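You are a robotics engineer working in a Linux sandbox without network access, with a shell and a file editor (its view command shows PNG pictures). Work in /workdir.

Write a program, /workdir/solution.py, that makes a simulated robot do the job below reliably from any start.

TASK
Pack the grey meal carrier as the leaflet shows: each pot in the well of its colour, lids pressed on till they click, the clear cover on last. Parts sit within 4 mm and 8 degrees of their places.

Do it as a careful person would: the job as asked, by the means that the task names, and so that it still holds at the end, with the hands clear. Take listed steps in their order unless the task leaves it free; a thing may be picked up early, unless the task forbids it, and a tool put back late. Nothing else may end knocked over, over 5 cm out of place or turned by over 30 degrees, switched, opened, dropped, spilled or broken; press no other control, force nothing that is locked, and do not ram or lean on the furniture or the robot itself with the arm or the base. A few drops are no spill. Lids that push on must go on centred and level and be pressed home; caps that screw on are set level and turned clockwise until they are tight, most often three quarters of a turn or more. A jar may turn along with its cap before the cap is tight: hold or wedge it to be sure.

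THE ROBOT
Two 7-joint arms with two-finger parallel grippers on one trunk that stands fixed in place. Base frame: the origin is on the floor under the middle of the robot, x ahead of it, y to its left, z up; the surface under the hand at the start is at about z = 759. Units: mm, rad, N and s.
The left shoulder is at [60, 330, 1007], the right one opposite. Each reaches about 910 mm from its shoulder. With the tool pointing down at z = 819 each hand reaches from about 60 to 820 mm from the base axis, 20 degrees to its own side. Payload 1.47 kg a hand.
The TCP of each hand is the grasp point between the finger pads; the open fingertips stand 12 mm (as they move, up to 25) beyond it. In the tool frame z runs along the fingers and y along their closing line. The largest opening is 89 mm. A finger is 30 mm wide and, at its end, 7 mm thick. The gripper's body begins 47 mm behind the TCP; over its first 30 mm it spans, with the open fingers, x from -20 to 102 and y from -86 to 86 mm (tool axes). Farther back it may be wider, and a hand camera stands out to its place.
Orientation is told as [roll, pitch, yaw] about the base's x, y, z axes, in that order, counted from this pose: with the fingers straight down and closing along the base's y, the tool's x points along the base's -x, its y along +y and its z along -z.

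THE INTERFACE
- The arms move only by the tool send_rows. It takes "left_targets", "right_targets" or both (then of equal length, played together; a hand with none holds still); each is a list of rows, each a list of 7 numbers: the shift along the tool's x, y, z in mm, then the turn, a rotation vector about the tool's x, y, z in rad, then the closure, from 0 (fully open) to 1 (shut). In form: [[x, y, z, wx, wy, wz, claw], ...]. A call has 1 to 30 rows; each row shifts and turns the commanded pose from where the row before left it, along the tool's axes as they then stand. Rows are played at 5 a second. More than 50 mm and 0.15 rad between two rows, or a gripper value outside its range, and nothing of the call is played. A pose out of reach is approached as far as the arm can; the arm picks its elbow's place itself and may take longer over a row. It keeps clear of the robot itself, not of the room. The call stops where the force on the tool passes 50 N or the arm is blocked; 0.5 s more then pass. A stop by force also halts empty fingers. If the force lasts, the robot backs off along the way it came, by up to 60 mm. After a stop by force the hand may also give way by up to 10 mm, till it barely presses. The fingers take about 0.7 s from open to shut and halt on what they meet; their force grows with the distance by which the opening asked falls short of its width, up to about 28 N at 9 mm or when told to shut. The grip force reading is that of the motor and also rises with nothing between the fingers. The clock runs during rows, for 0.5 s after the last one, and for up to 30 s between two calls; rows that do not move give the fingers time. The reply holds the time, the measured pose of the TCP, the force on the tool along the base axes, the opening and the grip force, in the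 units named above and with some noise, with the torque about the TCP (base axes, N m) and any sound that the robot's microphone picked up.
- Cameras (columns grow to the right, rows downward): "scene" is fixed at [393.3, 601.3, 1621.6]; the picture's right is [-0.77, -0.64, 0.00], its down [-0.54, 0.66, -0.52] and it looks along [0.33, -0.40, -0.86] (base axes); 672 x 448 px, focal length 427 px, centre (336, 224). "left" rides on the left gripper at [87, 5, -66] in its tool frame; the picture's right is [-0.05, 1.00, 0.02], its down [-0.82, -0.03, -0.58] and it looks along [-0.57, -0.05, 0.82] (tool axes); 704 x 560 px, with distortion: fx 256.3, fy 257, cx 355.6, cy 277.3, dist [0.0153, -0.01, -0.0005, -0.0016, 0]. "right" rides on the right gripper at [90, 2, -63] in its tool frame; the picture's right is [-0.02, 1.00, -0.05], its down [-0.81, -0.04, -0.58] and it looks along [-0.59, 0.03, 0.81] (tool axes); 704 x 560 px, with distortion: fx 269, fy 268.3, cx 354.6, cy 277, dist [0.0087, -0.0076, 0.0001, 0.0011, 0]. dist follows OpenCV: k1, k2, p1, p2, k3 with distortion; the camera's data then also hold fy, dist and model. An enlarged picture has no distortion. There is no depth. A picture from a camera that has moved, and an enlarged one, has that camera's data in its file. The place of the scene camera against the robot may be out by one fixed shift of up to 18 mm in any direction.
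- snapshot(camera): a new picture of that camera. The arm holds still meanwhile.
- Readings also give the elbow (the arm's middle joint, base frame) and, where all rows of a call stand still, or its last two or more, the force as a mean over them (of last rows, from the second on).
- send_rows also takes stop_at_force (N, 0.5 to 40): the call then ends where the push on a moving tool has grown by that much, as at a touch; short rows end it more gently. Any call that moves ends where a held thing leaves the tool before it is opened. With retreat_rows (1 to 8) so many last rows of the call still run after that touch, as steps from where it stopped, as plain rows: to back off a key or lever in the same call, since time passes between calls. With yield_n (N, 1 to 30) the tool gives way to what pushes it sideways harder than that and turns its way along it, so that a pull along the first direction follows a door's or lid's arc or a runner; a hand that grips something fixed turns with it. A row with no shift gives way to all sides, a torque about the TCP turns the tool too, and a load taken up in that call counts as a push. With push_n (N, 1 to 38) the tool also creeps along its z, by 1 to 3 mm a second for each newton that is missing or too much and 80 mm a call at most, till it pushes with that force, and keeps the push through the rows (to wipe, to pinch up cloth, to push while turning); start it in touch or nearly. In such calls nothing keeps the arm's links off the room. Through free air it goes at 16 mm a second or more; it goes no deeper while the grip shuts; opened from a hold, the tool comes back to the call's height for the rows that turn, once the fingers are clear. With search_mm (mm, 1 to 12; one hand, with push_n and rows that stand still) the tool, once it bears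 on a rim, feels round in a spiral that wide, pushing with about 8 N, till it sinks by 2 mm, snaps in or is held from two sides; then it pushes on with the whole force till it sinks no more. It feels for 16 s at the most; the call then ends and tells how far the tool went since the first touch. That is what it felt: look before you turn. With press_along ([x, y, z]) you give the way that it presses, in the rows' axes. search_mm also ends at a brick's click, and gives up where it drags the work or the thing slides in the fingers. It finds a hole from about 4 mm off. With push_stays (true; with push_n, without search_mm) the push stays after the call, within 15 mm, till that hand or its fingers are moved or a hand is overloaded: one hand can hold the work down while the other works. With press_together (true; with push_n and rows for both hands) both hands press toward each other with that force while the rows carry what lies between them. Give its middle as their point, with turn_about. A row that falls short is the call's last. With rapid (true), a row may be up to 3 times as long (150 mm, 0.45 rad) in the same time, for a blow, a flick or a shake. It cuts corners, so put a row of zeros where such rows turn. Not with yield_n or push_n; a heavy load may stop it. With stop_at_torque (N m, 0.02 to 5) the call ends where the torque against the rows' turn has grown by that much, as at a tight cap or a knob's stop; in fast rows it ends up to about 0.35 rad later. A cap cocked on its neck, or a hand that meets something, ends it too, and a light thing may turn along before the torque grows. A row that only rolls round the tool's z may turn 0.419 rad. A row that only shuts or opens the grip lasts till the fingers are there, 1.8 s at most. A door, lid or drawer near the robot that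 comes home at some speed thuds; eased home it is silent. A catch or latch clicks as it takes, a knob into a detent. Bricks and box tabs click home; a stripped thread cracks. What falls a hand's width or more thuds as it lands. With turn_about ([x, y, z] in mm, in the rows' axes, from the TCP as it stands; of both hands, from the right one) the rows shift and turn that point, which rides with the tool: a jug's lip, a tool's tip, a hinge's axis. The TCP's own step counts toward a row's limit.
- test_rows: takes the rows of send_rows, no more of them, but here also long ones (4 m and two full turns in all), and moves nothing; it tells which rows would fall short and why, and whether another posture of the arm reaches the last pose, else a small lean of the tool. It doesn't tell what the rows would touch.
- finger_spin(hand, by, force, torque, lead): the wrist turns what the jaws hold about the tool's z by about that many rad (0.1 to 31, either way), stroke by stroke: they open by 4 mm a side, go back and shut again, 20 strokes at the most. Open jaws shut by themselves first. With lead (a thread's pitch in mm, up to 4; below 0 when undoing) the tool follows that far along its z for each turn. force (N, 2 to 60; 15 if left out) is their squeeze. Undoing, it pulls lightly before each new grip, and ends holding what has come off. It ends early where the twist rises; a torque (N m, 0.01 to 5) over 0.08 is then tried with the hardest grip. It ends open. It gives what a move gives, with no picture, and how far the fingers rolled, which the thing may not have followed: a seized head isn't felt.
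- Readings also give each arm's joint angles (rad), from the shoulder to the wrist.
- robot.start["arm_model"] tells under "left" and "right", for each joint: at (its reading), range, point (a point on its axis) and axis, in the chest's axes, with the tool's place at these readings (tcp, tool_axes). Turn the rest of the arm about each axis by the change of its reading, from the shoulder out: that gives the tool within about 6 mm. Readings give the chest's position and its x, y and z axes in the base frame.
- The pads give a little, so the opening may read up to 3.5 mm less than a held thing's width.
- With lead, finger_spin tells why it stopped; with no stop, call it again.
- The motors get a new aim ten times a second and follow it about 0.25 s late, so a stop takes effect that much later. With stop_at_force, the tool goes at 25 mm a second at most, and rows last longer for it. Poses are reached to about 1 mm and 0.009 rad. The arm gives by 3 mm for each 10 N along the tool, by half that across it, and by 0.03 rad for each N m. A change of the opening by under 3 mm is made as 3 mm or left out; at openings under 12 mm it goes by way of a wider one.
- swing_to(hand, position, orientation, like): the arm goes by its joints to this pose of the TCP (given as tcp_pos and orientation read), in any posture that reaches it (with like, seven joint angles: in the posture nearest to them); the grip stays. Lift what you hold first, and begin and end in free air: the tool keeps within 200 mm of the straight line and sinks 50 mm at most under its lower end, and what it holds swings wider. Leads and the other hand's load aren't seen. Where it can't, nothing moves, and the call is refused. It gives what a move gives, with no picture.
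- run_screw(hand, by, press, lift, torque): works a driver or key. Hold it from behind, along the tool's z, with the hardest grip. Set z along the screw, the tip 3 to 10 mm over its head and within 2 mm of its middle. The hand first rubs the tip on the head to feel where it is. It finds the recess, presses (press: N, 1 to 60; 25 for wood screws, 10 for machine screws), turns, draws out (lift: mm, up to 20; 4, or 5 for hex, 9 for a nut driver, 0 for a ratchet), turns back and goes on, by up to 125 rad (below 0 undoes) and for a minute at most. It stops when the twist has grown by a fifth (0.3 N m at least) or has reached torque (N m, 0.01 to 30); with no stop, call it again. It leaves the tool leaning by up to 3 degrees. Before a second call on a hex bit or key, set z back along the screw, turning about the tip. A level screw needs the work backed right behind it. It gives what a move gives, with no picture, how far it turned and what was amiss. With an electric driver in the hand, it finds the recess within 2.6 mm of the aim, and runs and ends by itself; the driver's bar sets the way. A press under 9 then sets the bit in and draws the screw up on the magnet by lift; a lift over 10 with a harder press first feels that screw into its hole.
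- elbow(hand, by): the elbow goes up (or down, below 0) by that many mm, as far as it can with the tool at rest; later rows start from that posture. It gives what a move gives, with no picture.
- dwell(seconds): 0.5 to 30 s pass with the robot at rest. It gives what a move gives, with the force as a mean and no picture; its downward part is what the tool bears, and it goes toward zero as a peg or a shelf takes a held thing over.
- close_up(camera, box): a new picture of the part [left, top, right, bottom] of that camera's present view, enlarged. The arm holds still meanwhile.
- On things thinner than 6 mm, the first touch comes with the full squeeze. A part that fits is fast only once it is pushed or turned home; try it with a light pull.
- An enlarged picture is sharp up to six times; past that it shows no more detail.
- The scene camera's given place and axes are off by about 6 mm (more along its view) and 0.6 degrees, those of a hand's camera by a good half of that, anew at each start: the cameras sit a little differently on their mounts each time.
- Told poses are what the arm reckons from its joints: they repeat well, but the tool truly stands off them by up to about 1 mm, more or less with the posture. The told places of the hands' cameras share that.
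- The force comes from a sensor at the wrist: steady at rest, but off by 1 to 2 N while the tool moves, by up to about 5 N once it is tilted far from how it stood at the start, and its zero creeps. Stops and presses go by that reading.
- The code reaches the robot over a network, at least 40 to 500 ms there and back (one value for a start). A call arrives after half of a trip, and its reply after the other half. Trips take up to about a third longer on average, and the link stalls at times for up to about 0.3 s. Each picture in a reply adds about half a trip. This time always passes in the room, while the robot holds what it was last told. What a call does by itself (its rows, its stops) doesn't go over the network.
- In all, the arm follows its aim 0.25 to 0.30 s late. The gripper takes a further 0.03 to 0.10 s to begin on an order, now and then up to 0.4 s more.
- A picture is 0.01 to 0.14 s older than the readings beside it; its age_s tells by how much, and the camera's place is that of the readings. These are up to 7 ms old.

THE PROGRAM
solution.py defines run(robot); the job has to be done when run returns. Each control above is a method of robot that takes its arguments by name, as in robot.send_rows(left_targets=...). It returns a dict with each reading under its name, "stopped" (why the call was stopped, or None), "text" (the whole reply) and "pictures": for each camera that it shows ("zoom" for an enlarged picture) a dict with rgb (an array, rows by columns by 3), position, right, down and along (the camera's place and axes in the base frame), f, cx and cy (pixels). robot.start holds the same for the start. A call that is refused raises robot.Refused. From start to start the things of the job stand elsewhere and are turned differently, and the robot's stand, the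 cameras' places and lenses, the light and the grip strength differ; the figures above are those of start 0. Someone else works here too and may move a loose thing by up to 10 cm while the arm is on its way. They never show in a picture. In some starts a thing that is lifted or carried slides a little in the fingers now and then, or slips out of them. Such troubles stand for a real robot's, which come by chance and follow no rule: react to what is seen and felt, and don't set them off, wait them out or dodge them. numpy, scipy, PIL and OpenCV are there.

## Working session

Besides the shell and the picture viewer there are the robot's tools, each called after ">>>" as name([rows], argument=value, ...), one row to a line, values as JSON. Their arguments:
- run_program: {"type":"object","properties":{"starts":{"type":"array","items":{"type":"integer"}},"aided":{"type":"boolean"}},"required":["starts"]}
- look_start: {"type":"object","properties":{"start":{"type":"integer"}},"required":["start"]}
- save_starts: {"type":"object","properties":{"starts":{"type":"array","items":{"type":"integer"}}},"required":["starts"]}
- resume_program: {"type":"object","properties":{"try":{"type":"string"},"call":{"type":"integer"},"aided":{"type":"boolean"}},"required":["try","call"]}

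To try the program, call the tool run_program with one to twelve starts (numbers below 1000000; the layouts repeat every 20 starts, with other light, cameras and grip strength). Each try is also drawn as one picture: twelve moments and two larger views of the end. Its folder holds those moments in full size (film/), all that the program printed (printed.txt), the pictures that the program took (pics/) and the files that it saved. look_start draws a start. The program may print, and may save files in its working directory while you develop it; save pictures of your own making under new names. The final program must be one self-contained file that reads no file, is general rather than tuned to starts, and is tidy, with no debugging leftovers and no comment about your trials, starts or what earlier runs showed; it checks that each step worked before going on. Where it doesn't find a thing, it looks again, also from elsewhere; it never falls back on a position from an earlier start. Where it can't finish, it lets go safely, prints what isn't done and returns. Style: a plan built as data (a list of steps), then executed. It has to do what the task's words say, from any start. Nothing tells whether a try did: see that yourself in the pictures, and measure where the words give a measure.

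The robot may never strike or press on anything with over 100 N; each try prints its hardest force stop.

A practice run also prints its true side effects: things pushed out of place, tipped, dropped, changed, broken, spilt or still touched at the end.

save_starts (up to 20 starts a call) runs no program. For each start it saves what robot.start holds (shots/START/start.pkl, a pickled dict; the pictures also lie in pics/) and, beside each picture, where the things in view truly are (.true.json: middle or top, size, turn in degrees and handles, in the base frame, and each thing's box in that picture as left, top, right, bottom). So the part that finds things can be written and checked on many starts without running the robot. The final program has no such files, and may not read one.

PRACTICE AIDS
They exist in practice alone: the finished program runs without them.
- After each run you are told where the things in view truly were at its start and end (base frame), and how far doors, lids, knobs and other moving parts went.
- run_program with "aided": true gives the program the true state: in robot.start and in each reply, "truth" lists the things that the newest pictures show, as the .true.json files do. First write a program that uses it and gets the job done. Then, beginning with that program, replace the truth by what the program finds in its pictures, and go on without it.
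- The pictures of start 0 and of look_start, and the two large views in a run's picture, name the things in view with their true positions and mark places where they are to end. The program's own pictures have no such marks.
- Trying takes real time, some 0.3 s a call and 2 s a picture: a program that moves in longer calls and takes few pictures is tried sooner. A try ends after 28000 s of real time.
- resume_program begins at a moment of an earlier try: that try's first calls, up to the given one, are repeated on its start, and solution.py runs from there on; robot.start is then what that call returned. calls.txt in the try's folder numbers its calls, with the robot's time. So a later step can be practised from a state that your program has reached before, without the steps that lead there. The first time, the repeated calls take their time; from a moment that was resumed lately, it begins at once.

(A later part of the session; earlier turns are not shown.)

```bash
cd /workdir && ls && wc -l src/* && cat build.sh && cat src/a_base.py src/b_shapes.py
```

```text
__pycache__
build.sh
dev0.py
dev1.py
dv.py
ed.py
mont.py
pics
runs
shots
solution.py
src
src_v14
start0
t1.py
t10.py
t11.py
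t12.py
t13.py
t14.py
t15.py
t16.py
t17.py
t18.py
t19.py
t2.py
t20.py
t21.py
t3.py
t4.py
t5.py
t6.py
t7.py
t8.py
t9.py
tmp
v.py
  142 src/a_base.py
  294 src/b_shapes.py
  372 src/c_vision.py
  126 src/d_hand.py
  118 src/e_grips.py
  154 src/f_route.py
  550 src/g_packer.py
   47 src/gather.py
   66 src/z_dev.py
 1869 total
#!/bin/bash
cd /workdir
if [ "$1" = final ]; then cat src/[a-h]_*.py | grep -v '#DEV$' > solution.py; else cat src/[a-h]_*.py src/z_dev.py | sed "s/DROPRATE/${DROP:-0}/" > solution.py; fi
python -m py_compile solution.py && wc -l solution.py
import math
from contextlib import suppress
from dataclasses import dataclass, replace
from functools import cache
from itertools import product

import cv2
import numpy as np
from scipy.ndimage import maximum_filter1d, uniform_filter
from scipy.optimize import linear_sum_assignment
from scipy.spatial.transform import Rotation

HANDS = ("left", "right")
UP = np.array([0.0, 0.0, 1.0])
TOOL_AT_ZERO = np.diag([-1.0, 1.0, -1.0])
WIDEST = 88.7


class Trouble(Exception):
    """A step did not work out."""


# ---------------------------------------------------------------- frames

def frame(rotation=None, position=(0, 0, 0)):
    result = np.eye(4)
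    if rotation is not None:
        result[:3, :3] = rotation
    result[:3, 3] = position
    return result


def turned(rotvec):
    return cv2.Rodrigues(np.asarray(rotvec, float))[0]


def rotvec_of(rotation):
    return Rotation.from_matrix(rotation).as_rotvec()


def upright(position, yaw=0.0):
    return frame(turned([0, 0, yaw]), position)


def nudge(six):
    return frame(turned(six[3:6]), six[:3])


def shifted(pose, by):
    return frame(pose[:3, :3], pose[:3, 3] + by)


def inverse(pose):
    return np.linalg.inv(pose)


def apply(pose, points):
    return np.asarray(points) @ pose[:3, :3].T + pose[:3, 3]


def yaw_of(pose):
    return math.atan2(pose[1, 0], pose[0, 0])


def wrap(angle, period=2 * math.pi):
    return (angle + period / 2) % period - period / 2


def tool_pose(position, heading, tilt):
    """Jaws closing level; the camera's side faces `heading` and the fingers lean that way by `tilt`."""
    ch, sh, ct, st = math.cos(heading), math.sin(heading), math.cos(tilt), math.sin(tilt)
    return frame([[ct * ch, sh, st * ch], [ct * sh, -ch, st * sh], [st, 0.0, -ct]], position)


def heading_of(tool):
    return math.atan2(tool[0, 1], -tool[1, 1])


def tilt_of(tool):
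    return math.atan2(tool[2, 0], -tool[2, 2])


def fingertip(width):
    """How far the fingertips stand beyond the TCP: they swing on 55 mm links."""
    return math.sqrt(55.0 ** 2 - (width / 2 - 8.9) ** 2) - 30.0


# ---------------------------------------------------------------- the arms

class Arm:
    """Kinematics of one arm, from the model that the robot tells."""

    def __init__(self, model, chest):
        self.zero = np.array(model["at"])
        self.limits = np.array(model["range"]) + [0.06, -0.06]
        self.points = apply(chest, model["point"])
        self.axes = np.array(model["axis"]) @ chest[:3, :3].T
        self.axes /= np.linalg.norm(self.axes, axis=1, keepdims=True)
        axes = Rotation.from_matrix(np.array(model["tool_axes"]).T).as_matrix()
        self.tool = chest @ frame(axes, model["tcp"])
        self.shoulder, elbow, wrist = self.points[[0, 3, 4]]
        self.span = np.linalg.norm(elbow - self.shoulder) + np.linalg.norm(wrist - elbow)
        offset = apply(inverse(self.tool), wrist)
        self.wrist_back, self.wrist_aside = -offset[2], math.hypot(*offset[:2])

    def forward(self, joints):
        carried, points, axes = np.eye(4), [], []
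        for point, axis, change in zip(self.points, self.axes, np.asarray(joints) - self.zero):
            points.append(apply(carried, point))
            axes.append(carried[:3, :3] @ axis)
            rotation = turned(axis * change)
            carried = carried @ frame(rotation, point - rotation @ point)
        return carried @ self.tool, np.array(points), np.array(axes)

    def bearing(self, position):
        return math.atan2(position[1] - self.shoulder[1], position[0] - self.shoulder[0])

    def wrist(self, tool):
        """Where the wrist stands when it is nearest to the shoulder."""
        behind = tool[:3, 3] - self.wrist_back * tool[:3, 2]
        across = self.shoulder - behind
        across = across - tool[:3, 2] * (across @ tool[:3, 2])
        return behind + self.wrist_aside * across / max(np.linalg.norm(across), 1e-6)

    def spare_reach(self, tool):
        return self.span - np.linalg.norm(self.wrist(tool) - self.shoulder)

    def posture(self, tool):
        """Elbow-up joint angles for a pose of the tool, or None."""
        bearing = self.bearing(tool[:3, 3])
        spin = wrap(heading_of(tool) - bearing)
        joints = np.array([bearing * self.axes[0, 2], 0.3, 0.0, 1.5, 0.0, 1.2 - tilt_of(tool),
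                           -spin * (self.axes[6] @ self.tool[:3, 2])])
        for step in range(120):
            pose, points, axes = self.forward(joints)
            error = np.r_[tool[:3, 3] - pose[:3, 3], 300 * rotvec_of(tool[:3, :3] @ pose[:3, :3].T)]
            if np.linalg.norm(error) < 0.5:
                return joints
            slopes = np.vstack([np.cross(axes, pose[:3, 3] - points).T, 300 * axes.T])
            change = slopes.T @ np.linalg.solve(slopes @ slopes.T + 100 * np.eye(6), error)
            joints = np.clip(joints + change * min(1.0, 0.25 / np.abs(change).max()), *self.limits.T)
        return None


# ---------------------------------------------------------------- shapes
# A body's frame lies at the middle of its foot. Sizes are those of the largest set; one scale fits them all.

@dataclass(frozen=True)
class Edges:
    """Points on edges, the edges' directions, the way off the shape, and whether the shape is dark there."""
    points: np.ndarray
    along: np.ndarray
    outward: np.ndarray
    dark: np.ndarray

    def __add__(self, other):
        return Edges(*(np.concatenate(pair) for pair in zip(self.arrays(), other.arrays())))

    def __getitem__(self, chosen):
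        return Edges(*(array[chosen] for array in self.arrays()))

    def arrays(self):
        return self.points, self.along, self.outward, self.dark


def line(start, end, outward, step=2.5, trim=2.0, dark=False):
    start, end = np.array(start, float), np.array(end, float)
    length = np.linalg.norm(end - start)
    along = (end - start) / length
    marks = np.linspace(trim, length - trim, max(2, int(length / step)))
    return Edges(start + marks[:, None] * along, np.tile(along, (len(marks), 1)),
                 np.tile(outward, (len(marks), 1)), np.full(len(marks), dark))


def circle(radius, height, centre=(0, 0), count=64, dark=False):
    angles = np.arange(count) * 2 * math.pi / count
    outward = np.c_[np.cos(angles), np.sin(angles), np.zeros(count)]
    return Edges(radius * outward + [*centre, height], np.cross(UP, outward), outward, np.full(count, dark))


def rectangle(size, height, centre=(0, 0), step=2.5, trim=2.0, dark=False):
    middle, (x, y) = np.array([*centre, height]), np.diag([size[0] / 2, size[1] / 2, 0])[:2]
    sides = [line(middle + out - side, middle + out + side, out / np.linalg.norm(out), step, trim, dark)
             for out, side in ((x, y), (-x, y), (y, x), (-y, x))]
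    return sum(sides[1:], sides[0])


def box_distance(points, middle, half):
    excess = np.abs(points - middle) - half
    return np.linalg.norm(np.maximum(excess, 0), axis=-1) + np.minimum(excess.max(axis=-1), 0)


@dataclass(frozen=True)
class Box:
    size: tuple
    rounding: float = 0.0
    is_round = False

    def sides(self, scale):
        """The ways to take it from above, as (the hand's heading against the shape, width)."""
        return [(turn, width * scale) for turn, width in ((0.0, self.size[1]), (math.pi / 2, self.size[0]))
                if width * scale < WIDEST - 15]

    def diagonals(self, scale):
        """The ways to take it by two opposite corners."""
        x, y = np.array(self.size[:2]) * scale
        width = math.hypot(x, y)
        return [(sign * math.atan2(x, y), width) for sign in (1, -1) if width < WIDEST - 15]

    def outline(self, scale):
        return rectangle(np.array(self.size) * scale - self.rounding, self.size[2] * scale)

    @cache
    def shell(self, scale):
        """Points round the foot, the waist and the top."""
        size = np.array(self.size) * scale
        return np.vstack([rectangle(size, share * size[2], step=12.0, trim=0.0).points for share in (0, 0.5, 1)])

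    def handle(self, scale):
        """The part by which it is seen and taken, and where that part's foot is."""
        return self, np.zeros(3)

    def distance(self, points, scale):
        half = np.array(self.size) * scale / 2
        return box_distance(points, half * UP, half)

    def edges(self, eye, scale):
        """The silhouette as seen from `eye`."""
        half = np.array(self.size) * scale / 2
        middle, core, unit, found = half * UP, half - self.rounding, np.eye(3), []
        for a, b, c in ((0, 1, 2), (1, 2, 0), (2, 0, 1)):
            for sign_b, sign_c in ((1, 1), (1, -1), (-1, 1), (-1, -1)):
                faces = sign_b * unit[b], sign_c * unit[c]
                centre = middle + core * (faces[0] + faces[1])
                outward = np.cross(unit[a], eye - centre)
                outward *= math.copysign(1 / np.linalg.norm(outward), outward @ (faces[0] + faces[1]))
                if min(outward @ faces[0], outward @ faces[1]) > 0:
                    centre = centre + self.rounding * outward
                    reach = core[a] * unit[a]
                    found.append(line(centre - reach, centre + reach, outward, step=core[a] / 9, trim=1.0))
        return sum(found[1:], found[0])


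@dataclass(frozen=True)
class Round:
    size: tuple
    foot: float
    wall: float = 0.0
    is_round = True

    def sides(self, scale):
        return [(0.0, self.size[0] * scale)]

    def diagonals(self, scale):
        return []

    def outline(self, scale):
        return circle(self.size[0] * scale / 2, self.size[2] * scale)

    @cache
    def shell(self, scale):
        return scale * np.vstack([circle((self.foot + share * (self.size[0] - self.foot)) / 2, share * self.size[2],
                                         count=16).points for share in (0, 0.5, 1)])

    def handle(self, scale):
        return self, np.zeros(3)

    def distance(self, points, scale):
        radius, foot, height = self.size[0] * scale / 2, self.foot * scale / 2, self.size[2] * scale
        wall = foot + (radius - foot) * np.clip(points[..., 2] / height, 0, 1)
        flat = np.stack([np.hypot(points[..., 0], points[..., 1]) - wall,
                         np.abs(points[..., 2] - height / 2) - height / 2], axis=-1)
        return np.linalg.norm(np.maximum(flat, 0), axis=-1) + np.minimum(flat.max(axis=-1), 0)

    def edges(self, eye, scale):
        """The silhouette as seen from `eye`, and the near part of the rim: of an open pot, its inner edge."""
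        radius, foot, height = self.size[0] * scale / 2, self.foot * scale / 2, self.size[2] * scale
        slope, low, rim = (radius - foot) / height, circle(foot, 0), circle(radius, height)
        facing = np.sum((low.outward - slope * UP) * (eye - low.points), axis=1) / np.linalg.norm(eye)
        near = replace(circle(radius - self.wall * scale, height), outward=-rim.outward) if self.wall else rim
        found = rim[facing < 0.03] + near[facing >= 0.03] + low[facing > 0.15]
        cosine = (foot + slope * eye[2]) / max(math.hypot(*eye[:2]), 1e-6)
        if cosine < 0.9 and height > radius:
            for sign in (1, -1):
                angle = math.atan2(eye[1], eye[0]) + sign * math.acos(cosine)
                outward = np.array([math.cos(angle), math.sin(angle), 0])
                found = found + line(foot * outward, radius * outward + height * UP, outward, trim=4.0)
        return found


WELLS = ((-98.0, 40.0), (-18.0, 40.0), (-98.0, -40.0), (-18.0, -40.0))
WELL_RADIUS, RING_RADIUS = 26.5, 33.0
POCKETS = {"cold pack": ((46.0, 0.0), (25.0, 128.0)),
           "juice": ((103.0, 36.0), (39.0, 49.0)),
           "oatcakes": ((103.0, -36.0), (31.0, 55.0))}
DECK = (278.0, 168.0)
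FLOOR = 12.0


class Carrier(Box):
    def markings(self, scale):
        height = self.size[2] * scale
        found = [circle(radius * scale, height, np.array(well) * scale, 40, dark=radius == WELL_RADIUS)
                 for well in WELLS for radius in (WELL_RADIUS, RING_RADIUS)]
        found += [rectangle(np.array(size) * scale, height, np.array(centre) * scale, 3.0, dark=True)
                  for centre, size in POCKETS.values()]
        return sum(found[1:], found[0])

    def outline(self, scale):
        return self.markings(scale) + rectangle(np.array(DECK) * scale, self.size[2] * scale, step=6.0)

    def edges(self, eye, scale):
        return self.markings(scale)


class Cover(Box):
    """A clear box with a handle on top; only the handle shows well."""
    HANDLE = Box((80.0, 16.0, 20.0), 4.0)

    def roof(self, scale):
        return (self.size[2] - self.HANDLE.size[2]) * scale * UP

    def on_roof(self, edges, scale):
        return replace(edges, points=edges.points + self.roof(scale))

    def sides(self, scale):
        return self.HANDLE.sides(scale)[:1]

    def outline(self, scale):
        return self.on_roof(self.HANDLE.outline(scale), scale)

    def handle(self, scale):
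        return self.HANDLE, self.roof(scale)

    def edges(self, eye, scale):
        return self.on_roof(self.HANDLE.edges(eye - self.roof(scale), scale), scale)

    def distance(self, points, scale):
        body = Box((*self.size[:2], self.roof(1.0)[2]))
        return np.minimum(body.distance(points, scale), self.HANDLE.distance(points - self.roof(scale), scale))


class Fingers:
    """The outline of the fully open fingers in the tool frame."""

    @staticmethod
    def edges(eye, scale):
        found = []
        for sign in (1, -1):
            pad, back = sign * WIDEST / 2, sign * 51.4
            found += [line((-14.0, pad, 7), (-14.0, pad, -22), (-1, -sign, 0), 1.5, dark=True),
                      line((-12, pad, 10.25), (11, pad, 10.25), (0, -sign, 1), 1.5, dark=True),
                      line((16, sign * 46, 9.5), (16, sign * 50.5, 9.5), (1, 0, 1), 0.4, 0.8, dark=True),
                      line((16, back, 10), (16, back, -4), (0, sign, 0), 1.0, dark=True)]
        return sum(found[1:], found[0])


def hand_boxes(width):
    """The hand as boxes (low corner, high corner) in the tool frame, the parts that its camera sees first."""
    tip, gap, boxes = fingertip(width), width / 2, []
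    for sign in (1, -1):
        for x, near, far, back, front in ((16, gap, gap + 7, tip - 19, tip), (16, gap, gap + 13, tip - 42, tip - 18),
                                          (18, gap, gap + 19, tip - 52, tip - 40),
                                          (18, min(gap, 10 + gap / 2), gap + 28, tip - 62, tip - 49),
                                          (18, min(gap, 10 + gap / 2), max(gap + 38, 50), -80, tip - 56)):
            low, high = sorted((sign * near, sign * far))
            boxes.append(((-x, low, back), (x, high, front)))
    boxes += [((-20, -58, -80), (20, 58, -46)),
              ((-32, -55, -115), (32, 55, -80)), ((-40, -40, -150), (40, 40, -115)),
              ((70, -20, -88), (106, 20, -52)), ((35, -8, -135), (85, 8, -80)),
              ((-54, -18, -122), (-28, 18, -83))]
    return np.array(boxes, float)


SEEN_BOXES = 11
CORNERS = np.array([[x, y, z] for x in (0, 1) for y in (0, 1) for z in (0, 1)])


@dataclass(frozen=True)
class Kind:
    """`hue` and its `spread` are in degrees; the jaws are asked to close by `squeeze` mm past the width."""
    name: str
    shape: object
    hue: float = None
    spread: float = 180.0
    squeeze: float = 6.0


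POT = Round((53.2, 53.2, 56.0), 45.4, 1.5)
CARRIER = Kind("carrier", Carrier((290.0, 180.0, 38.0)))
POTS = (Kind("blue pot", POT, 222, 16, 9), Kind("yellow pot", POT, 49, 11, 9),
        Kind("red pot", POT, 0, 18, 9), Kind("green pot", POT, 122, 32, 9))
COLD_PACK = Kind("cold pack", Box((22.0, 125.0, 62.0), 3.5), 191, 15)
JUICE = Kind("juice", Box((36.0, 46.0, 66.0), 3.5), 38, 11)
OATCAKES = Kind("oatcakes", Box((28.0, 52.0, 52.0), 3.5), 270, 25)
PACKETS = (COLD_PACK, JUICE, OATCAKES)
LID = Kind("lid", Round((60.0, 60.0, 10.0), 60.0), squeeze=12)
COVER = Kind("cover", Cover((290.0, 180.0, 76.0)), 135, 25, 12)


@dataclass(eq=False)
class Thing:
    kind: Kind
    pose: np.ndarray
    scale: float
    packed: bool = False

    @property
    def size(self):
        return np.array(self.kind.shape.size) * self.scale

    @property
    def position(self):
        return self.pose[:3, 3]

    @property
    def middle(self):
        return apply(self.pose, self.size * UP / 2)

    @property
    def shell(self):
        return apply(self.pose, self.kind.shape.shell(self.scale))

    @property
    def top(self):
        return self.shell[:, 2].max()

    @property
    def is_upright(self):
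        return self.pose[2, 2] > math.cos(0.09)

    def at(self, pose):
        return replace(self, pose=pose)

    def distance(self, points):
        return self.kind.shape.distance(apply(inverse(self.pose), points), self.scale)
```

```bash
cd /workdir && cat src/c_vision.py src/d_hand.py
```

```text
# ---------------------------------------------------------------- pictures

class Picture:
    """One picture of a hand's camera. `mount` is the camera's pose in the tool frame."""

    def __init__(self, data, told_mount, mount, opening):
        self.rgb = np.asarray(data["rgb"], np.float32)
        self.tool = self.told_pose(data) @ inverse(told_mount)
        self.mount, self.opening = mount, opening
        self.focal = np.array([data["f"], data.get("fy", data["f"])])
        self.centre = np.array([data["cx"], data["cy"]]) - 0.5
        self.lens = data.get("dist", [0.0] * 5)
        self.free = self.beside_hand()
        white = self.cast()
        balanced = cv2.GaussianBlur(self.rgb, (0, 0), 0.7) * (white.mean() / white).astype(np.float32)
        self.hue, self.saturation, self.value = cv2.split(cv2.cvtColor(balanced, cv2.COLOR_RGB2HSV))
        self.colours = {}

    @staticmethod
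    def told_pose(data):
        axes = np.column_stack([data["right"], data["down"], data["along"]])
        return frame(Rotation.from_matrix(axes).as_matrix(), data["position"])

    def cast(self):
        """The colour that grey has in this picture: most of what a hand looks down on is steel or grey plastic."""
        colours = self.rgb[::4, ::4][self.free[::4, ::4] > 4] + 1
        shares = colours / colours.mean(axis=1, keepdims=True)
        grey = np.ones(3)
        for width in (0.2, 0.12, 0.08):
            weights = np.exp(-0.5 * np.sum((shares - grey) ** 2, axis=1) / width ** 2) * colours.mean(axis=1)
            grey = weights @ shares / weights.sum()
        return grey

    @property
    def camera(self):
        return self.tool @ self.mount

    def pixels(self, seen):
        """Pixels of points that are given in the camera's frame."""
        x, y = (seen[..., axis] / np.maximum(seen[..., 2], 1.0) for axis in (0, 1))
        k1, k2, p1, p2, k3 = self.lens
        square = np.minimum(x * x + y * y, 4.0)
        radial = 1 + square * (k1 + square * (k2 + square * k3))
        near_x, near_y = np.clip(x, -2, 2), np.clip(y, -2, 2)
        bent = np.stack([x * radial + 2 * p1 * near_x * near_y + p2 * (square + 2 * near_x ** 2),
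                         y * radial + 2 * p2 * near_x * near_y + p1 * (square + 2 * near_y ** 2)], axis=-1)
        return np.clip(bent * self.focal + self.centre, -9000, 9000)

    def project(self, points):
        return self.pixels(apply(inverse(self.camera), points))

    @staticmethod
    def sample(image, pixels):
        grid = pixels.astype(np.float32).reshape(len(pixels), -1, 2)
        values = cv2.remap(image, grid, None, cv2.INTER_LINEAR, borderMode=cv2.BORDER_CONSTANT)
        return values.reshape(pixels.shape[:-1] + image.shape[2:])

    def beside_hand(self):
        """For each pixel, how many pixels it lies from the hand and from the picture's border."""
        free = np.zeros(self.rgb.shape[:2], np.uint8)
        free[1:-1, 1:-1] = 1
        for low, high in hand_boxes(self.opening)[:SEEN_BOXES]:
            corners = self.pixels(apply(inverse(self.mount), low + CORNERS * (high - low)))
            cv2.fillConvexPoly(free, cv2.convexHull(np.round(corners).astype(np.int32)), 0)
        return cv2.distanceTransform(free, cv2.DIST_L2, 3)

    def colour(self, kind):
        """How well each pixel matches the kind's colour, from 0 to 1."""
        if kind not in self.colours:
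            if kind.hue is None:
                bright = np.percentile(self.value[::4, ::4], 97)
                match = np.clip((0.3 - self.saturation) / 0.12, 0, 1) * np.clip(4 * self.value / bright - 2.2, 0, 1)
            else:
                off = np.abs(wrap(self.hue - kind.hue, 360)) / kind.spread
                match = np.clip(1.7 - off, 0, 1) * np.clip((self.saturation - 0.12) / 0.18, 0, 1)
            self.colours[kind] = (match * (self.value > 15)).astype(np.float32)
        return self.colours[kind]

    def hidden(self, points, things):
        """Which of the points lie behind one of the things or right beside it."""
        rays = self.camera[:3, 3] - points
        lengths = np.linalg.norm(rays, axis=1, keepdims=True)
        marks = np.minimum(np.arange(3.0, 200.0, 5.0), lengths) / lengths
        probes = points[:, None] + rays[:, None] * marks[..., None]
        behind = np.zeros(len(points), bool)
        for thing in things:
            if thing.distance(probes[::6, ::4]).min() < 40:
                gaps = thing.distance(probes)
                behind |= (gaps.min(axis=1) < 1.5) | (gaps[:, 0] < 4.0) & thing.packed
        return behind


# ---------------------------------------------------------------- fitting shapes to edges

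@dataclass
class Sight:
    """A shape in a picture. `place` gives its pose in the camera's frame and its scale for a fit's parameters."""
    picture: Picture
    kind: Kind
    place: object
    others: tuple = ()

    def match(self, values, reach):
        """Look for the picture's edges up to `reach` pixels to either side of the shape's."""
        picture, (pose, scale) = self.picture, self.place(values)
        edges = self.kind.shape.edges(inverse(pose)[:3, 3], scale)
        pixels, ahead, outside = (picture.pixels(apply(pose, edges.points + step))
                                  for step in (0, 0.3 * edges.along, 0.3 * edges.outward))
        normals = (ahead - pixels)[:, ::-1] * [1, -1]
        lengths = np.linalg.norm(normals, axis=1) + 1e-9
        normals /= lengths[:, None]
        unforeshortened = 0.3 * picture.focal[0] / np.maximum(apply(pose, edges.points)[:, 2], 1.0)
        normals *= np.sign(np.sum(normals * (outside - pixels), axis=1, keepdims=True))
        usable = np.ones(len(pixels), bool)
        if self.kind is not FINGERS:
            usable = picture.sample(picture.free, pixels) > 3 + reach / 2
            usable &= ~picture.hidden(apply(picture.camera @ pose, edges.points), self.others)
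        self.points, self.normals, self.scale = edges.points[usable], normals[usable], scale
        self.targets, self.weights = pixels[usable], np.zeros(usable.sum())
        self.shares = np.minimum(lengths / unforeshortened, 1)[usable] ** 2
        if not usable.any():
            return
        offsets = np.arange(-reach - 1.5, reach + 1.6, 0.5)
        probes = self.targets[:, None] + offsets[:, None] * self.normals[:, None]
        sideways = self.normals[:, None, ::-1] * [1, -1]
        profile = sum(picture.sample(picture.rgb, probes + side * sideways) for side in (-1, 0, 1)) / 3
        steps = profile[:, 4:] - profile[:, :-4]
        strength = np.linalg.norm(steps, axis=2)
        probes, offsets = probes[:, 2:-2], offsets[2:-2]
        appeal = np.sqrt(strength) * np.exp(-0.35 * (offsets / reach) ** 2)
        coloured = 1.0
        if self.kind.hue is not None:
            inside, beyond = (picture.sample(picture.colour(self.kind), probes + by * self.normals[:, None])
                              for by in (-1.5, 2.5))
            coloured = np.clip(0.15 + inside - 0.6 * beyond, 0.05, 1)
        appeal *= np.where(edges.dark[usable, None], steps.sum(axis=2) > 0, coloured)
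        peaks = (strength[:, 1:-1] >= strength[:, :-2]) & (strength[:, 1:-1] > strength[:, 2:])
        appeal = appeal[:, 1:-1] * peaks
        best, rows = appeal.argmax(axis=1) + 1, np.arange(len(appeal))
        before, peak, after = (strength[rows, best + step] for step in (-1, 0, 1))
        fine = np.clip(0.5 * (before - after) / np.minimum(before - 2 * peak + after, -1e-6), -0.5, 0.5)
        self.targets = self.targets + (offsets[best] + 0.5 * fine)[:, None] * self.normals
        self.weights = np.clip((peak - 5) / 20, 0, 1) * (appeal.max(axis=1) > 0)

    def misses(self, values):
        pose, scale = self.place(values)
        pixels = self.picture.pixels(apply(pose, self.points * (scale / self.scale)))
        return np.sum((pixels - self.targets) * self.normals, axis=1)


FINGERS = Kind("fingers", Fingers())


@dataclass
class Fit:
    values: np.ndarray
    doubt: np.ndarray
    agreeing: float
    seen: float


def fit(sights, spreads, reaches):
    """Parameters, each with a prior spread about zero, that lay the shapes' edges on the pictures' edges."""
    spreads = np.asarray(spreads, float)
    units = np.zeros(len(spreads))

    def misses(at):
        return np.concatenate([sight.misses(at * spreads) for sight in sights])

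    for reach in reaches:
        for sight in sights:
            sight.match(units * spreads, reach)
        weights, shares = (np.concatenate(parts) for parts in zip(*((sight.weights, sight.shares) for sight in sights)))
        now = misses(units)
        slopes = np.column_stack([(misses(units + 1e-3 * step) - now) / 1e-3 for step in np.eye(len(units))])
        change = np.zeros(len(units))
        for width in np.geomspace(reach, max(0.6, reach / 5), 6):
            weighted = slopes.T * (0.5 * weights * shares / (1 + ((now + slopes @ change) / width) ** 2) ** 2)
            normal = weighted @ slopes + np.eye(len(units))
            change = -np.linalg.solve(normal, weighted @ now + units)
        units = units + change
    agreeing = np.minimum(2 * weights, 1) * (np.abs(misses(units)) < 1.2)
    return Fit(units * spreads, np.sqrt(np.diag(np.linalg.inv(normal))) * spreads,
               agreeing @ shares / max(shares.sum(), 1), shares.sum())


def refine(thing, pictures, spreads, reaches, others=(), pivot=None):
    """The thing where the pictures show it; it may shift and turn in the pivot's frame, by default its top."""
    pivot = thing.pose @ frame(None, thing.size * UP) if pivot is None else pivot
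    local = inverse(pivot) @ thing.pose

    def sight(picture):
        view = inverse(picture.camera) @ pivot
        return Sight(picture, thing.kind, lambda values: (view @ nudge(values) @ local, thing.scale), others)

    result = fit([sight(picture) for picture in pictures], np.maximum(spreads, 1e-5), reaches)
    return thing.at(pivot @ nudge(result.values) @ local), result


def track(thing, picture, spreads, jumps, others=(), pivot=None):
    """The thing close to where it was, or else one of the jumps away if the picture agrees clearly better there."""
    best, result = refine(thing, [picture], spreads, (3, 2, 2), others, pivot)
    if result.agreeing < 0.85:
        tries = [refine(thing.at(shifted(thing.pose, jump)), [picture], spreads, (7, 5, 3, 2, 2), others, pivot)
                 for jump in jumps]
        moved, better = max(tries, key=lambda pair: pair[1].agreeing)
        if better.agreeing > result.agreeing + 0.1:
            return moved, better
    return best, result


def calibrate(pictures, carrier, spreads):
    """The true mount of the camera that took the pictures, and the carrier's pose and scale, fitted together."""
    told = pictures[0].mount

    def placed(values):
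        return carrier.pose @ nudge([*values[6:9], 0, 0, values[9]]), carrier.scale * (1 + values[10])

    def sights(index, picture):
        def carrier_seen(values):
            pose, scale = placed(values)
            tool = picture.tool @ nudge(values[11 + 6 * index:17 + 6 * index])
            return inverse(tool @ told @ nudge(values[:6])) @ pose, scale

        return [Sight(picture, CARRIER, carrier_seen),
                Sight(picture, FINGERS, lambda values: (inverse(told @ nudge(values[:6])), 1.0))]

    result = fit([sight for pair in enumerate(pictures) for sight in sights(*pair)],
                 [3.0] * 3 + [0.006] * 3 + list(spreads) + ([0.4] * 3 + [0.001] * 3) * len(pictures),
                 (14, 10, 7, 5, 3, 2, 2))
    return told @ nudge(result.values[:6]), Thing(CARRIER, *placed(result.values)), result


# ---------------------------------------------------------------- searching the worktop

class TopView:
    """Pictures laid over each other as seen from above at one height."""
    CELL = 2.0

    def __init__(self, pictures, height, area, others=(), kind=None):
        (left, right), (low, high) = area
        self.origin = np.array([left, low, height])
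        x, y = np.meshgrid(np.arange(left, right, self.CELL / 2), np.arange(low, high, self.CELL / 2))
        points = np.stack([x, y, np.full_like(x, height)], axis=-1)
        total = 0
        for picture in pictures:
            pixels = picture.project(points)
            image = cv2.GaussianBlur(picture.sample(picture.rgb, pixels), (0, 0), 0.8)
            dx, dy = cv2.Sobel(image, cv2.CV_32F, 1, 0) / 8, cv2.Sobel(image, cv2.CV_32F, 0, 1) / 8
            energy = (dx * dx + dy * dy).sum(axis=2) + 3.0 ** 2
            layers = [(dx * dx - dy * dy).sum(axis=2) / energy, (2 * dx * dy).sum(axis=2) / energy,
                      np.zeros_like(energy), np.ones_like(energy)]
            if kind is not None:
                layers[2] = cv2.dilate(picture.sample(picture.colour(kind), pixels), np.ones((3, 3), np.uint8))
            free = (picture.free > 4).astype(np.float32)
            for other in others:
                cv2.fillConvexPoly(free, self.shadow(picture, other, height), 0)
            total = total + np.stack(layers, axis=-1) * picture.sample(free, pixels)[..., None]
        total = cv2.GaussianBlur(total, (0, 0), 1.0)[::2, ::2]
        self.directions, self.colour, self.seen = total[..., :2].copy(), total[..., 2].copy(), total[..., 3].copy()

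    @staticmethod
    def shadow(picture, thing, height):
        """The outline, in the picture, of what stands of the thing at about this height and above."""
        top = apply(thing.pose, thing.kind.shape.outline(thing.scale).points)
        if top[:, 2].max() < height - 4:
            return np.zeros((1, 2), np.int32)
        low = np.c_[top[:, :2], np.minimum(top[:, 2], max(height, thing.position[2]))]
        return cv2.convexHull(np.round(picture.project(np.vstack([top, low]))).astype(np.int32))

    def scores(self, outline, yaw, coloured):
        """For each cell, how well the outline fits there at this yaw."""
        rotation = turned([0, 0, yaw])
        cells = (outline.points @ rotation.T)[:, :2] / self.CELL
        x, y = (outline.outward @ rotation.T)[:, :2].T
        half = int(np.abs(cells).max()) + 2

        def stamp(values, shrink=1.0):
            kernel = np.zeros((2 * half + 1, 2 * half + 1), np.float32)
            np.add.at(kernel, tuple(np.round(cells * shrink + half).astype(int).T[::-1]), values / len(x))
            return kernel

        def spread(layer, kernel):
            return cv2.filter2D(layer, -1, kernel, borderType=cv2.BORDER_CONSTANT)

        seen = spread(self.seen, stamp(np.ones(len(x)))) + 0.25
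        score = (spread(self.directions[..., 0], stamp(x * x - y * y))
                 + spread(self.directions[..., 1], stamp(2 * x * y))) / seen
        if coloured:
            inside = sum(stamp(np.ones(len(x)), shrink) for shrink in coloured) / len(coloured)
            score = score * spread(self.colour, inside) / (spread(self.seen, inside) + 0.1)
        return score

    def best(self, outline, yaws, count, coloured=()):
        """The best separate places of the outline as (score, position of its middle, yaw)."""
        maps = np.array([self.scores(outline, yaw, coloured) for yaw in yaws])
        top, which, found = maps.max(axis=0), maps.argmax(axis=0), []
        for _ in range(count):
            row, column = np.unravel_index(top.argmax(), top.shape)
            found.append((top[row, column], self.origin + self.CELL * np.array([column, row, 0]),
                          yaws[which[row, column]]))
            cv2.circle(top, (int(column), int(row)), int(25 / self.CELL), -1.0, -1)
        return found


def candidates(kind, scale, floor, pictures, area, others=(), count=1):
    """The likeliest places of a thing of this kind that stands on the floor, as (score, thing)."""
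    shape = kind.shape
    outline = shape.outline(scale)
    view = TopView(pictures, floor + shape.size[2] * scale, area, others, None if kind is CARRIER else kind)
    step = min(6.0 / np.abs(outline.points[:, :2]).max(), 0.17)
    yaws = [0.0] if shape.is_round else np.arange(0, (2 if kind is CARRIER else 1) * math.pi, step)
    coloured = () if kind is CARRIER else (0.95,) if kind in POTS else (0.3, 0.7)
    return [(score, Thing(kind, upright([*middle[:2], floor], yaw), scale))
            for score, middle, yaw in view.best(outline, yaws, count, coloured)]


# ---------------------------------------------------------------- things that have fallen over

def attitudes(shape):
    """Turns in which the shape can lie or lean with one of its axes level."""
    rolls = np.radians(np.arange(0, 360 if shape.is_round else 180, 22.5))
    bases = [np.eye(3)] if shape.is_round else [np.roll(np.eye(3), shift, axis=0) for shift in range(3)]
    return [turned(yaw * UP) @ turned([0, roll, 0]) @ base
            for yaw, roll, base in product(np.radians(range(0, 180, 15)), rolls, bases)
            if not (shape.is_round and yaw and abs(math.sin(roll)) < 0.1)]


def fallen_candidates(thing, floor, pictures, area, others, count=10, cell=4.0):
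    """The likeliest poses of a thing that may lie in any way: it has to fit where all pictures show its colour."""
    marks = [np.arange(low, high, cell) for low, high in (*area, (floor, floor + 140))]
    grid = np.stack(np.meshgrid(*marks, indexing="ij"), axis=-1)
    shown = [picture.sample(np.where(picture.free > 1, picture.colour(thing.kind), np.float32(0.4)),
                            picture.project(grid)) for picture in pictures]
    filled = np.prod(0.1 + 0.9 * np.array(shown), axis=0) ** (1 / len(pictures))
    for other in others:
        if not (thing.kind is COVER or other.kind is COVER):
            filled[other.distance(grid) < (-1 if other.kind is CARRIER else 3)] *= 0.4
    part, foot = thing.kind.shape.handle(thing.scale)
    size = np.array(part.size) * thing.scale
    bulk = uniform_filter(filled, max(int(size.min() / cell), 3), mode="constant")
    middles = grid.reshape(-1, 3)[np.argsort(-bulk.ravel())[:1500:2]]
    probes, padded, found = 0.9 * (part.shell(thing.scale) - size * UP / 2), np.pad(filled, 1), []
    for rotation in attitudes(part):
        cells = np.round((middles[:, None] + probes @ rotation.T - grid[0, 0, 0]) / cell).astype(int) + 1
        scores = padded[tuple(np.clip(cells, 0, np.array(padded.shape) - 1).T)].mean(axis=0)
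        middle = middles[scores >= scores.max() - 0.01].mean(axis=0)
        found.append((scores.max(), thing.at(frame(rotation, middle - rotation @ (foot + size * UP / 2)))))
    return sorted(found, key=lambda pair: -pair[0])[:count]


def title_up(thing, pictures):
    """Of the poses in which a packet has this outline, the one with its white title in the upper half."""
    y, z = np.meshgrid(np.linspace(-0.32, 0.32, 30), np.linspace(0.56, 0.86, 16))
    middle = frame(None, thing.size * UP / 2)

    def boldness(pose):
        total = 0.0
        for picture in pictures:
            eye = apply(inverse(pose @ middle), picture.camera[:3, 3])
            band = np.stack([np.full_like(y, math.copysign(0.5, eye[0])), y, z], axis=-1) * thing.size
            pixels = picture.project(apply(pose, band))
            facing = (abs(eye[0]) - thing.size[0] / 2) / np.linalg.norm(eye)
            if facing > 0.15 and picture.sample(picture.free, pixels).min() > 1:
                total += facing * picture.sample(picture.rgb, pixels).min(axis=-1).std()
        return total

    quarters = range(4) if thing.size[1] == thing.size[2] else (0, 2)
    turns = [middle @ frame(turned([quarter * math.pi / 2, 0, 0])) @ inverse(middle) for quarter in quarters]
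    return max((thing.pose @ turn for turn in turns), key=boldness)


# ---------------------------------------------------------------- the hands

GIVE, SPLAY = 0.7, 0.18  # mm for each newton that an outstretched arm gives upward and outward


class Slipped(Trouble):
    """A held thing has left the fingers."""

    def __init__(self, thing):
        super().__init__(f"the {thing.kind.name} slipped from the fingers")
        self.thing = thing


class Hand:
    """One arm with its gripper and camera. `hold` is the pose of its load in the tool frame."""

    def __init__(self, robot, name):
        start = robot.start
        self.robot, self.name = robot, name
        self.arm = Arm(start["arm_model"][name], frame(np.array(start["chest axes"]).T, start["chest position"]))
        self.read(start)
        self.aim, self.asked = self.tool, WIDEST
        self.mount = self.told_mount = inverse(self.tool) @ Picture.told_pose(start["pictures"][name])
        self.load = self.hold = self.origin = None
        self.ready = self.clicked = False

    def read(self, reply):
        rotation = Rotation.from_euler("xyz", reply[self.name + "_orientation"]).as_matrix() @ TOOL_AT_ZERO
        self.tool = frame(rotation, reply[self.name + "_tcp_pos"])
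        self.width, self.squeeze = reply[self.name + "_width"], reply[self.name + "_grip_force"]
        self.force = np.array(reply[self.name + "_ft_force"])

    def order(self, control, **arguments):
        try:
            reply = control(**arguments)
        except self.robot.Refused as refusal:
            self.aim = self.tool
            raise Trouble(f"a move of the {self.name} hand was refused ({refusal})") from refusal
        self.read(reply)
        return reply

    def look(self):
        data = self.robot.snapshot(camera=self.name)["pictures"][self.name]
        return Picture(data, self.told_mount, self.mount, self.width)

    def swing(self, goal):
        """Go by the joints into the elbow-up posture in which all the work is done."""
        orientation = Rotation.from_matrix(goal[:3, :3] @ TOOL_AT_ZERO).as_euler("xyz")
        self.order(self.robot.swing_to, hand=self.name, position=goal[:3, 3].tolist(),
                   orientation=orientation.tolist(), like=self.arm.posture(goal).tolist())
        self.aim, self.ready = self.tool, True

    def send(self, poses, **options):
        """Lead the tool through the poses and return the reply."""
        rows, closure = [], float(np.clip(1 - self.asked / WIDEST, 0, 1))
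        for pose in poses:
            step, self.aim = inverse(self.aim) @ pose, pose
            rows.append([*step[:3, 3].tolist(), *rotvec_of(step[:3, :3]).tolist(), closure])
        reply = self.order(self.robot.send_rows, **{self.name + "_targets": rows}, **options)
        self.clicked |= any(word in reply["text"] for word in ("snap", "click"))
        off = inverse(self.aim) @ self.tool
        trust = 1.0 if reply["stopped"] or np.linalg.norm(off[:3, 3]) > 2.0 else 0.3
        self.aim = self.aim @ nudge(trust * np.r_[off[:3, 3], rotvec_of(off[:3, :3])])
        if self.load is not None:
            self.load.pose = self.tool @ self.hold
            if self.squeeze < 2.5 or "left the tool" in (reply["stopped"] or ""):
                lost, self.load = self.load, None
                raise Slipped(lost)
        return reply

    def spin(self, tool):
        """How far the tool's heading is turned from the way that the arm reaches out."""
        return wrap(heading_of(tool) - self.arm.bearing(tool[:3, 3]))

    def path(self, goal, stride):
        """Poses on the straight way to the goal; the tool turns about the vertical, so that a load stays upright."""
        start, bearing = self.aim, self.arm.bearing
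        turn = self.spin(goal) + bearing(goal[:3, 3]) - self.spin(start) - bearing(start[:3, 3])
        lean = rotvec_of(start[:3, :3].T @ turned(-turn * UP) @ goal[:3, :3])
        shift = goal[:3, 3] - start[:3, 3]
        count = math.ceil(max(np.linalg.norm(shift) / stride, (abs(turn) + np.linalg.norm(lean)) / 0.12, 1))
        return [frame(turned(share * turn * UP) @ start[:3, :3] @ turned(share * lean), start[:3, 3] + share * shift)
                for share in np.linspace(0, 1, min(count, 30) + 1)[1:]]

    def move(self, goal, stride=35.0):
        self.follow(self.path(goal, stride))

    def follow(self, poses):
        """Go through poses in free air."""
        reply = self.send(poses)
        if reply["stopped"] or np.linalg.norm(self.tool[:3, 3] - poses[-1][:3, 3]) > 8:
            raise Trouble(f"the {self.name} hand did not get through ({reply['stopped'] or 'out of reach'})")

    def lower(self, goal, force, stride=1.6):
        """Go straight to the goal, slowly; tell whether the tool touched something on the way."""
        return bool(self.send(self.path(goal, stride), stop_at_force=force)["stopped"])

    def touch_down(self, tool, beyond, slowly=6.0):
        """Go down to the tool's pose and beyond until something bears the load; tell how far above the pose that is."""
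        if self.aim[2, 3] < tool[2, 3] + slowly + 4 or not self.lower(shifted(tool, slowly * UP), 5.0, 5.0):
            self.lower(shifted(tool, -beyond * UP), 5.0)
        return self.tool[2, 3] - tool[2, 3]

    def press(self, force, **options):
        """Push straight down with this force, and ease off again."""
        bearing, unloaded = self.arm.bearing(self.aim[:3, 3]), self.force[2]
        splay = SPLAY * force * np.array([math.cos(bearing), math.sin(bearing), 0])
        self.send([shifted(self.aim, -splay * min(row / 3, 1)) for row in range(1, 11)], push_n=force,
                  press_along=(-self.aim[2, :3]).tolist(), **options)
        log('   pressed', force, self.tool[:3, 3], self.force, self.width, self.clicked)  #DEV
        for share in (1, 0, 0):
            if self.force[2] > unloaded + 2 or share:
                eased = shifted(self.aim, share * splay + GIVE * max(self.force[2] - unloaded, 0) * UP)
                self.send(self.path(eased, 6.0))
                log('   eased', self.tool[:3, 3], self.force, self.width)  #DEV
        self.aim = self.tool

    def set_jaws(self, opening):
        self.asked = opening
        self.send([self.aim])

    def let_go(self, opening):
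        self.load = None
        self.set_jaws(opening)
```

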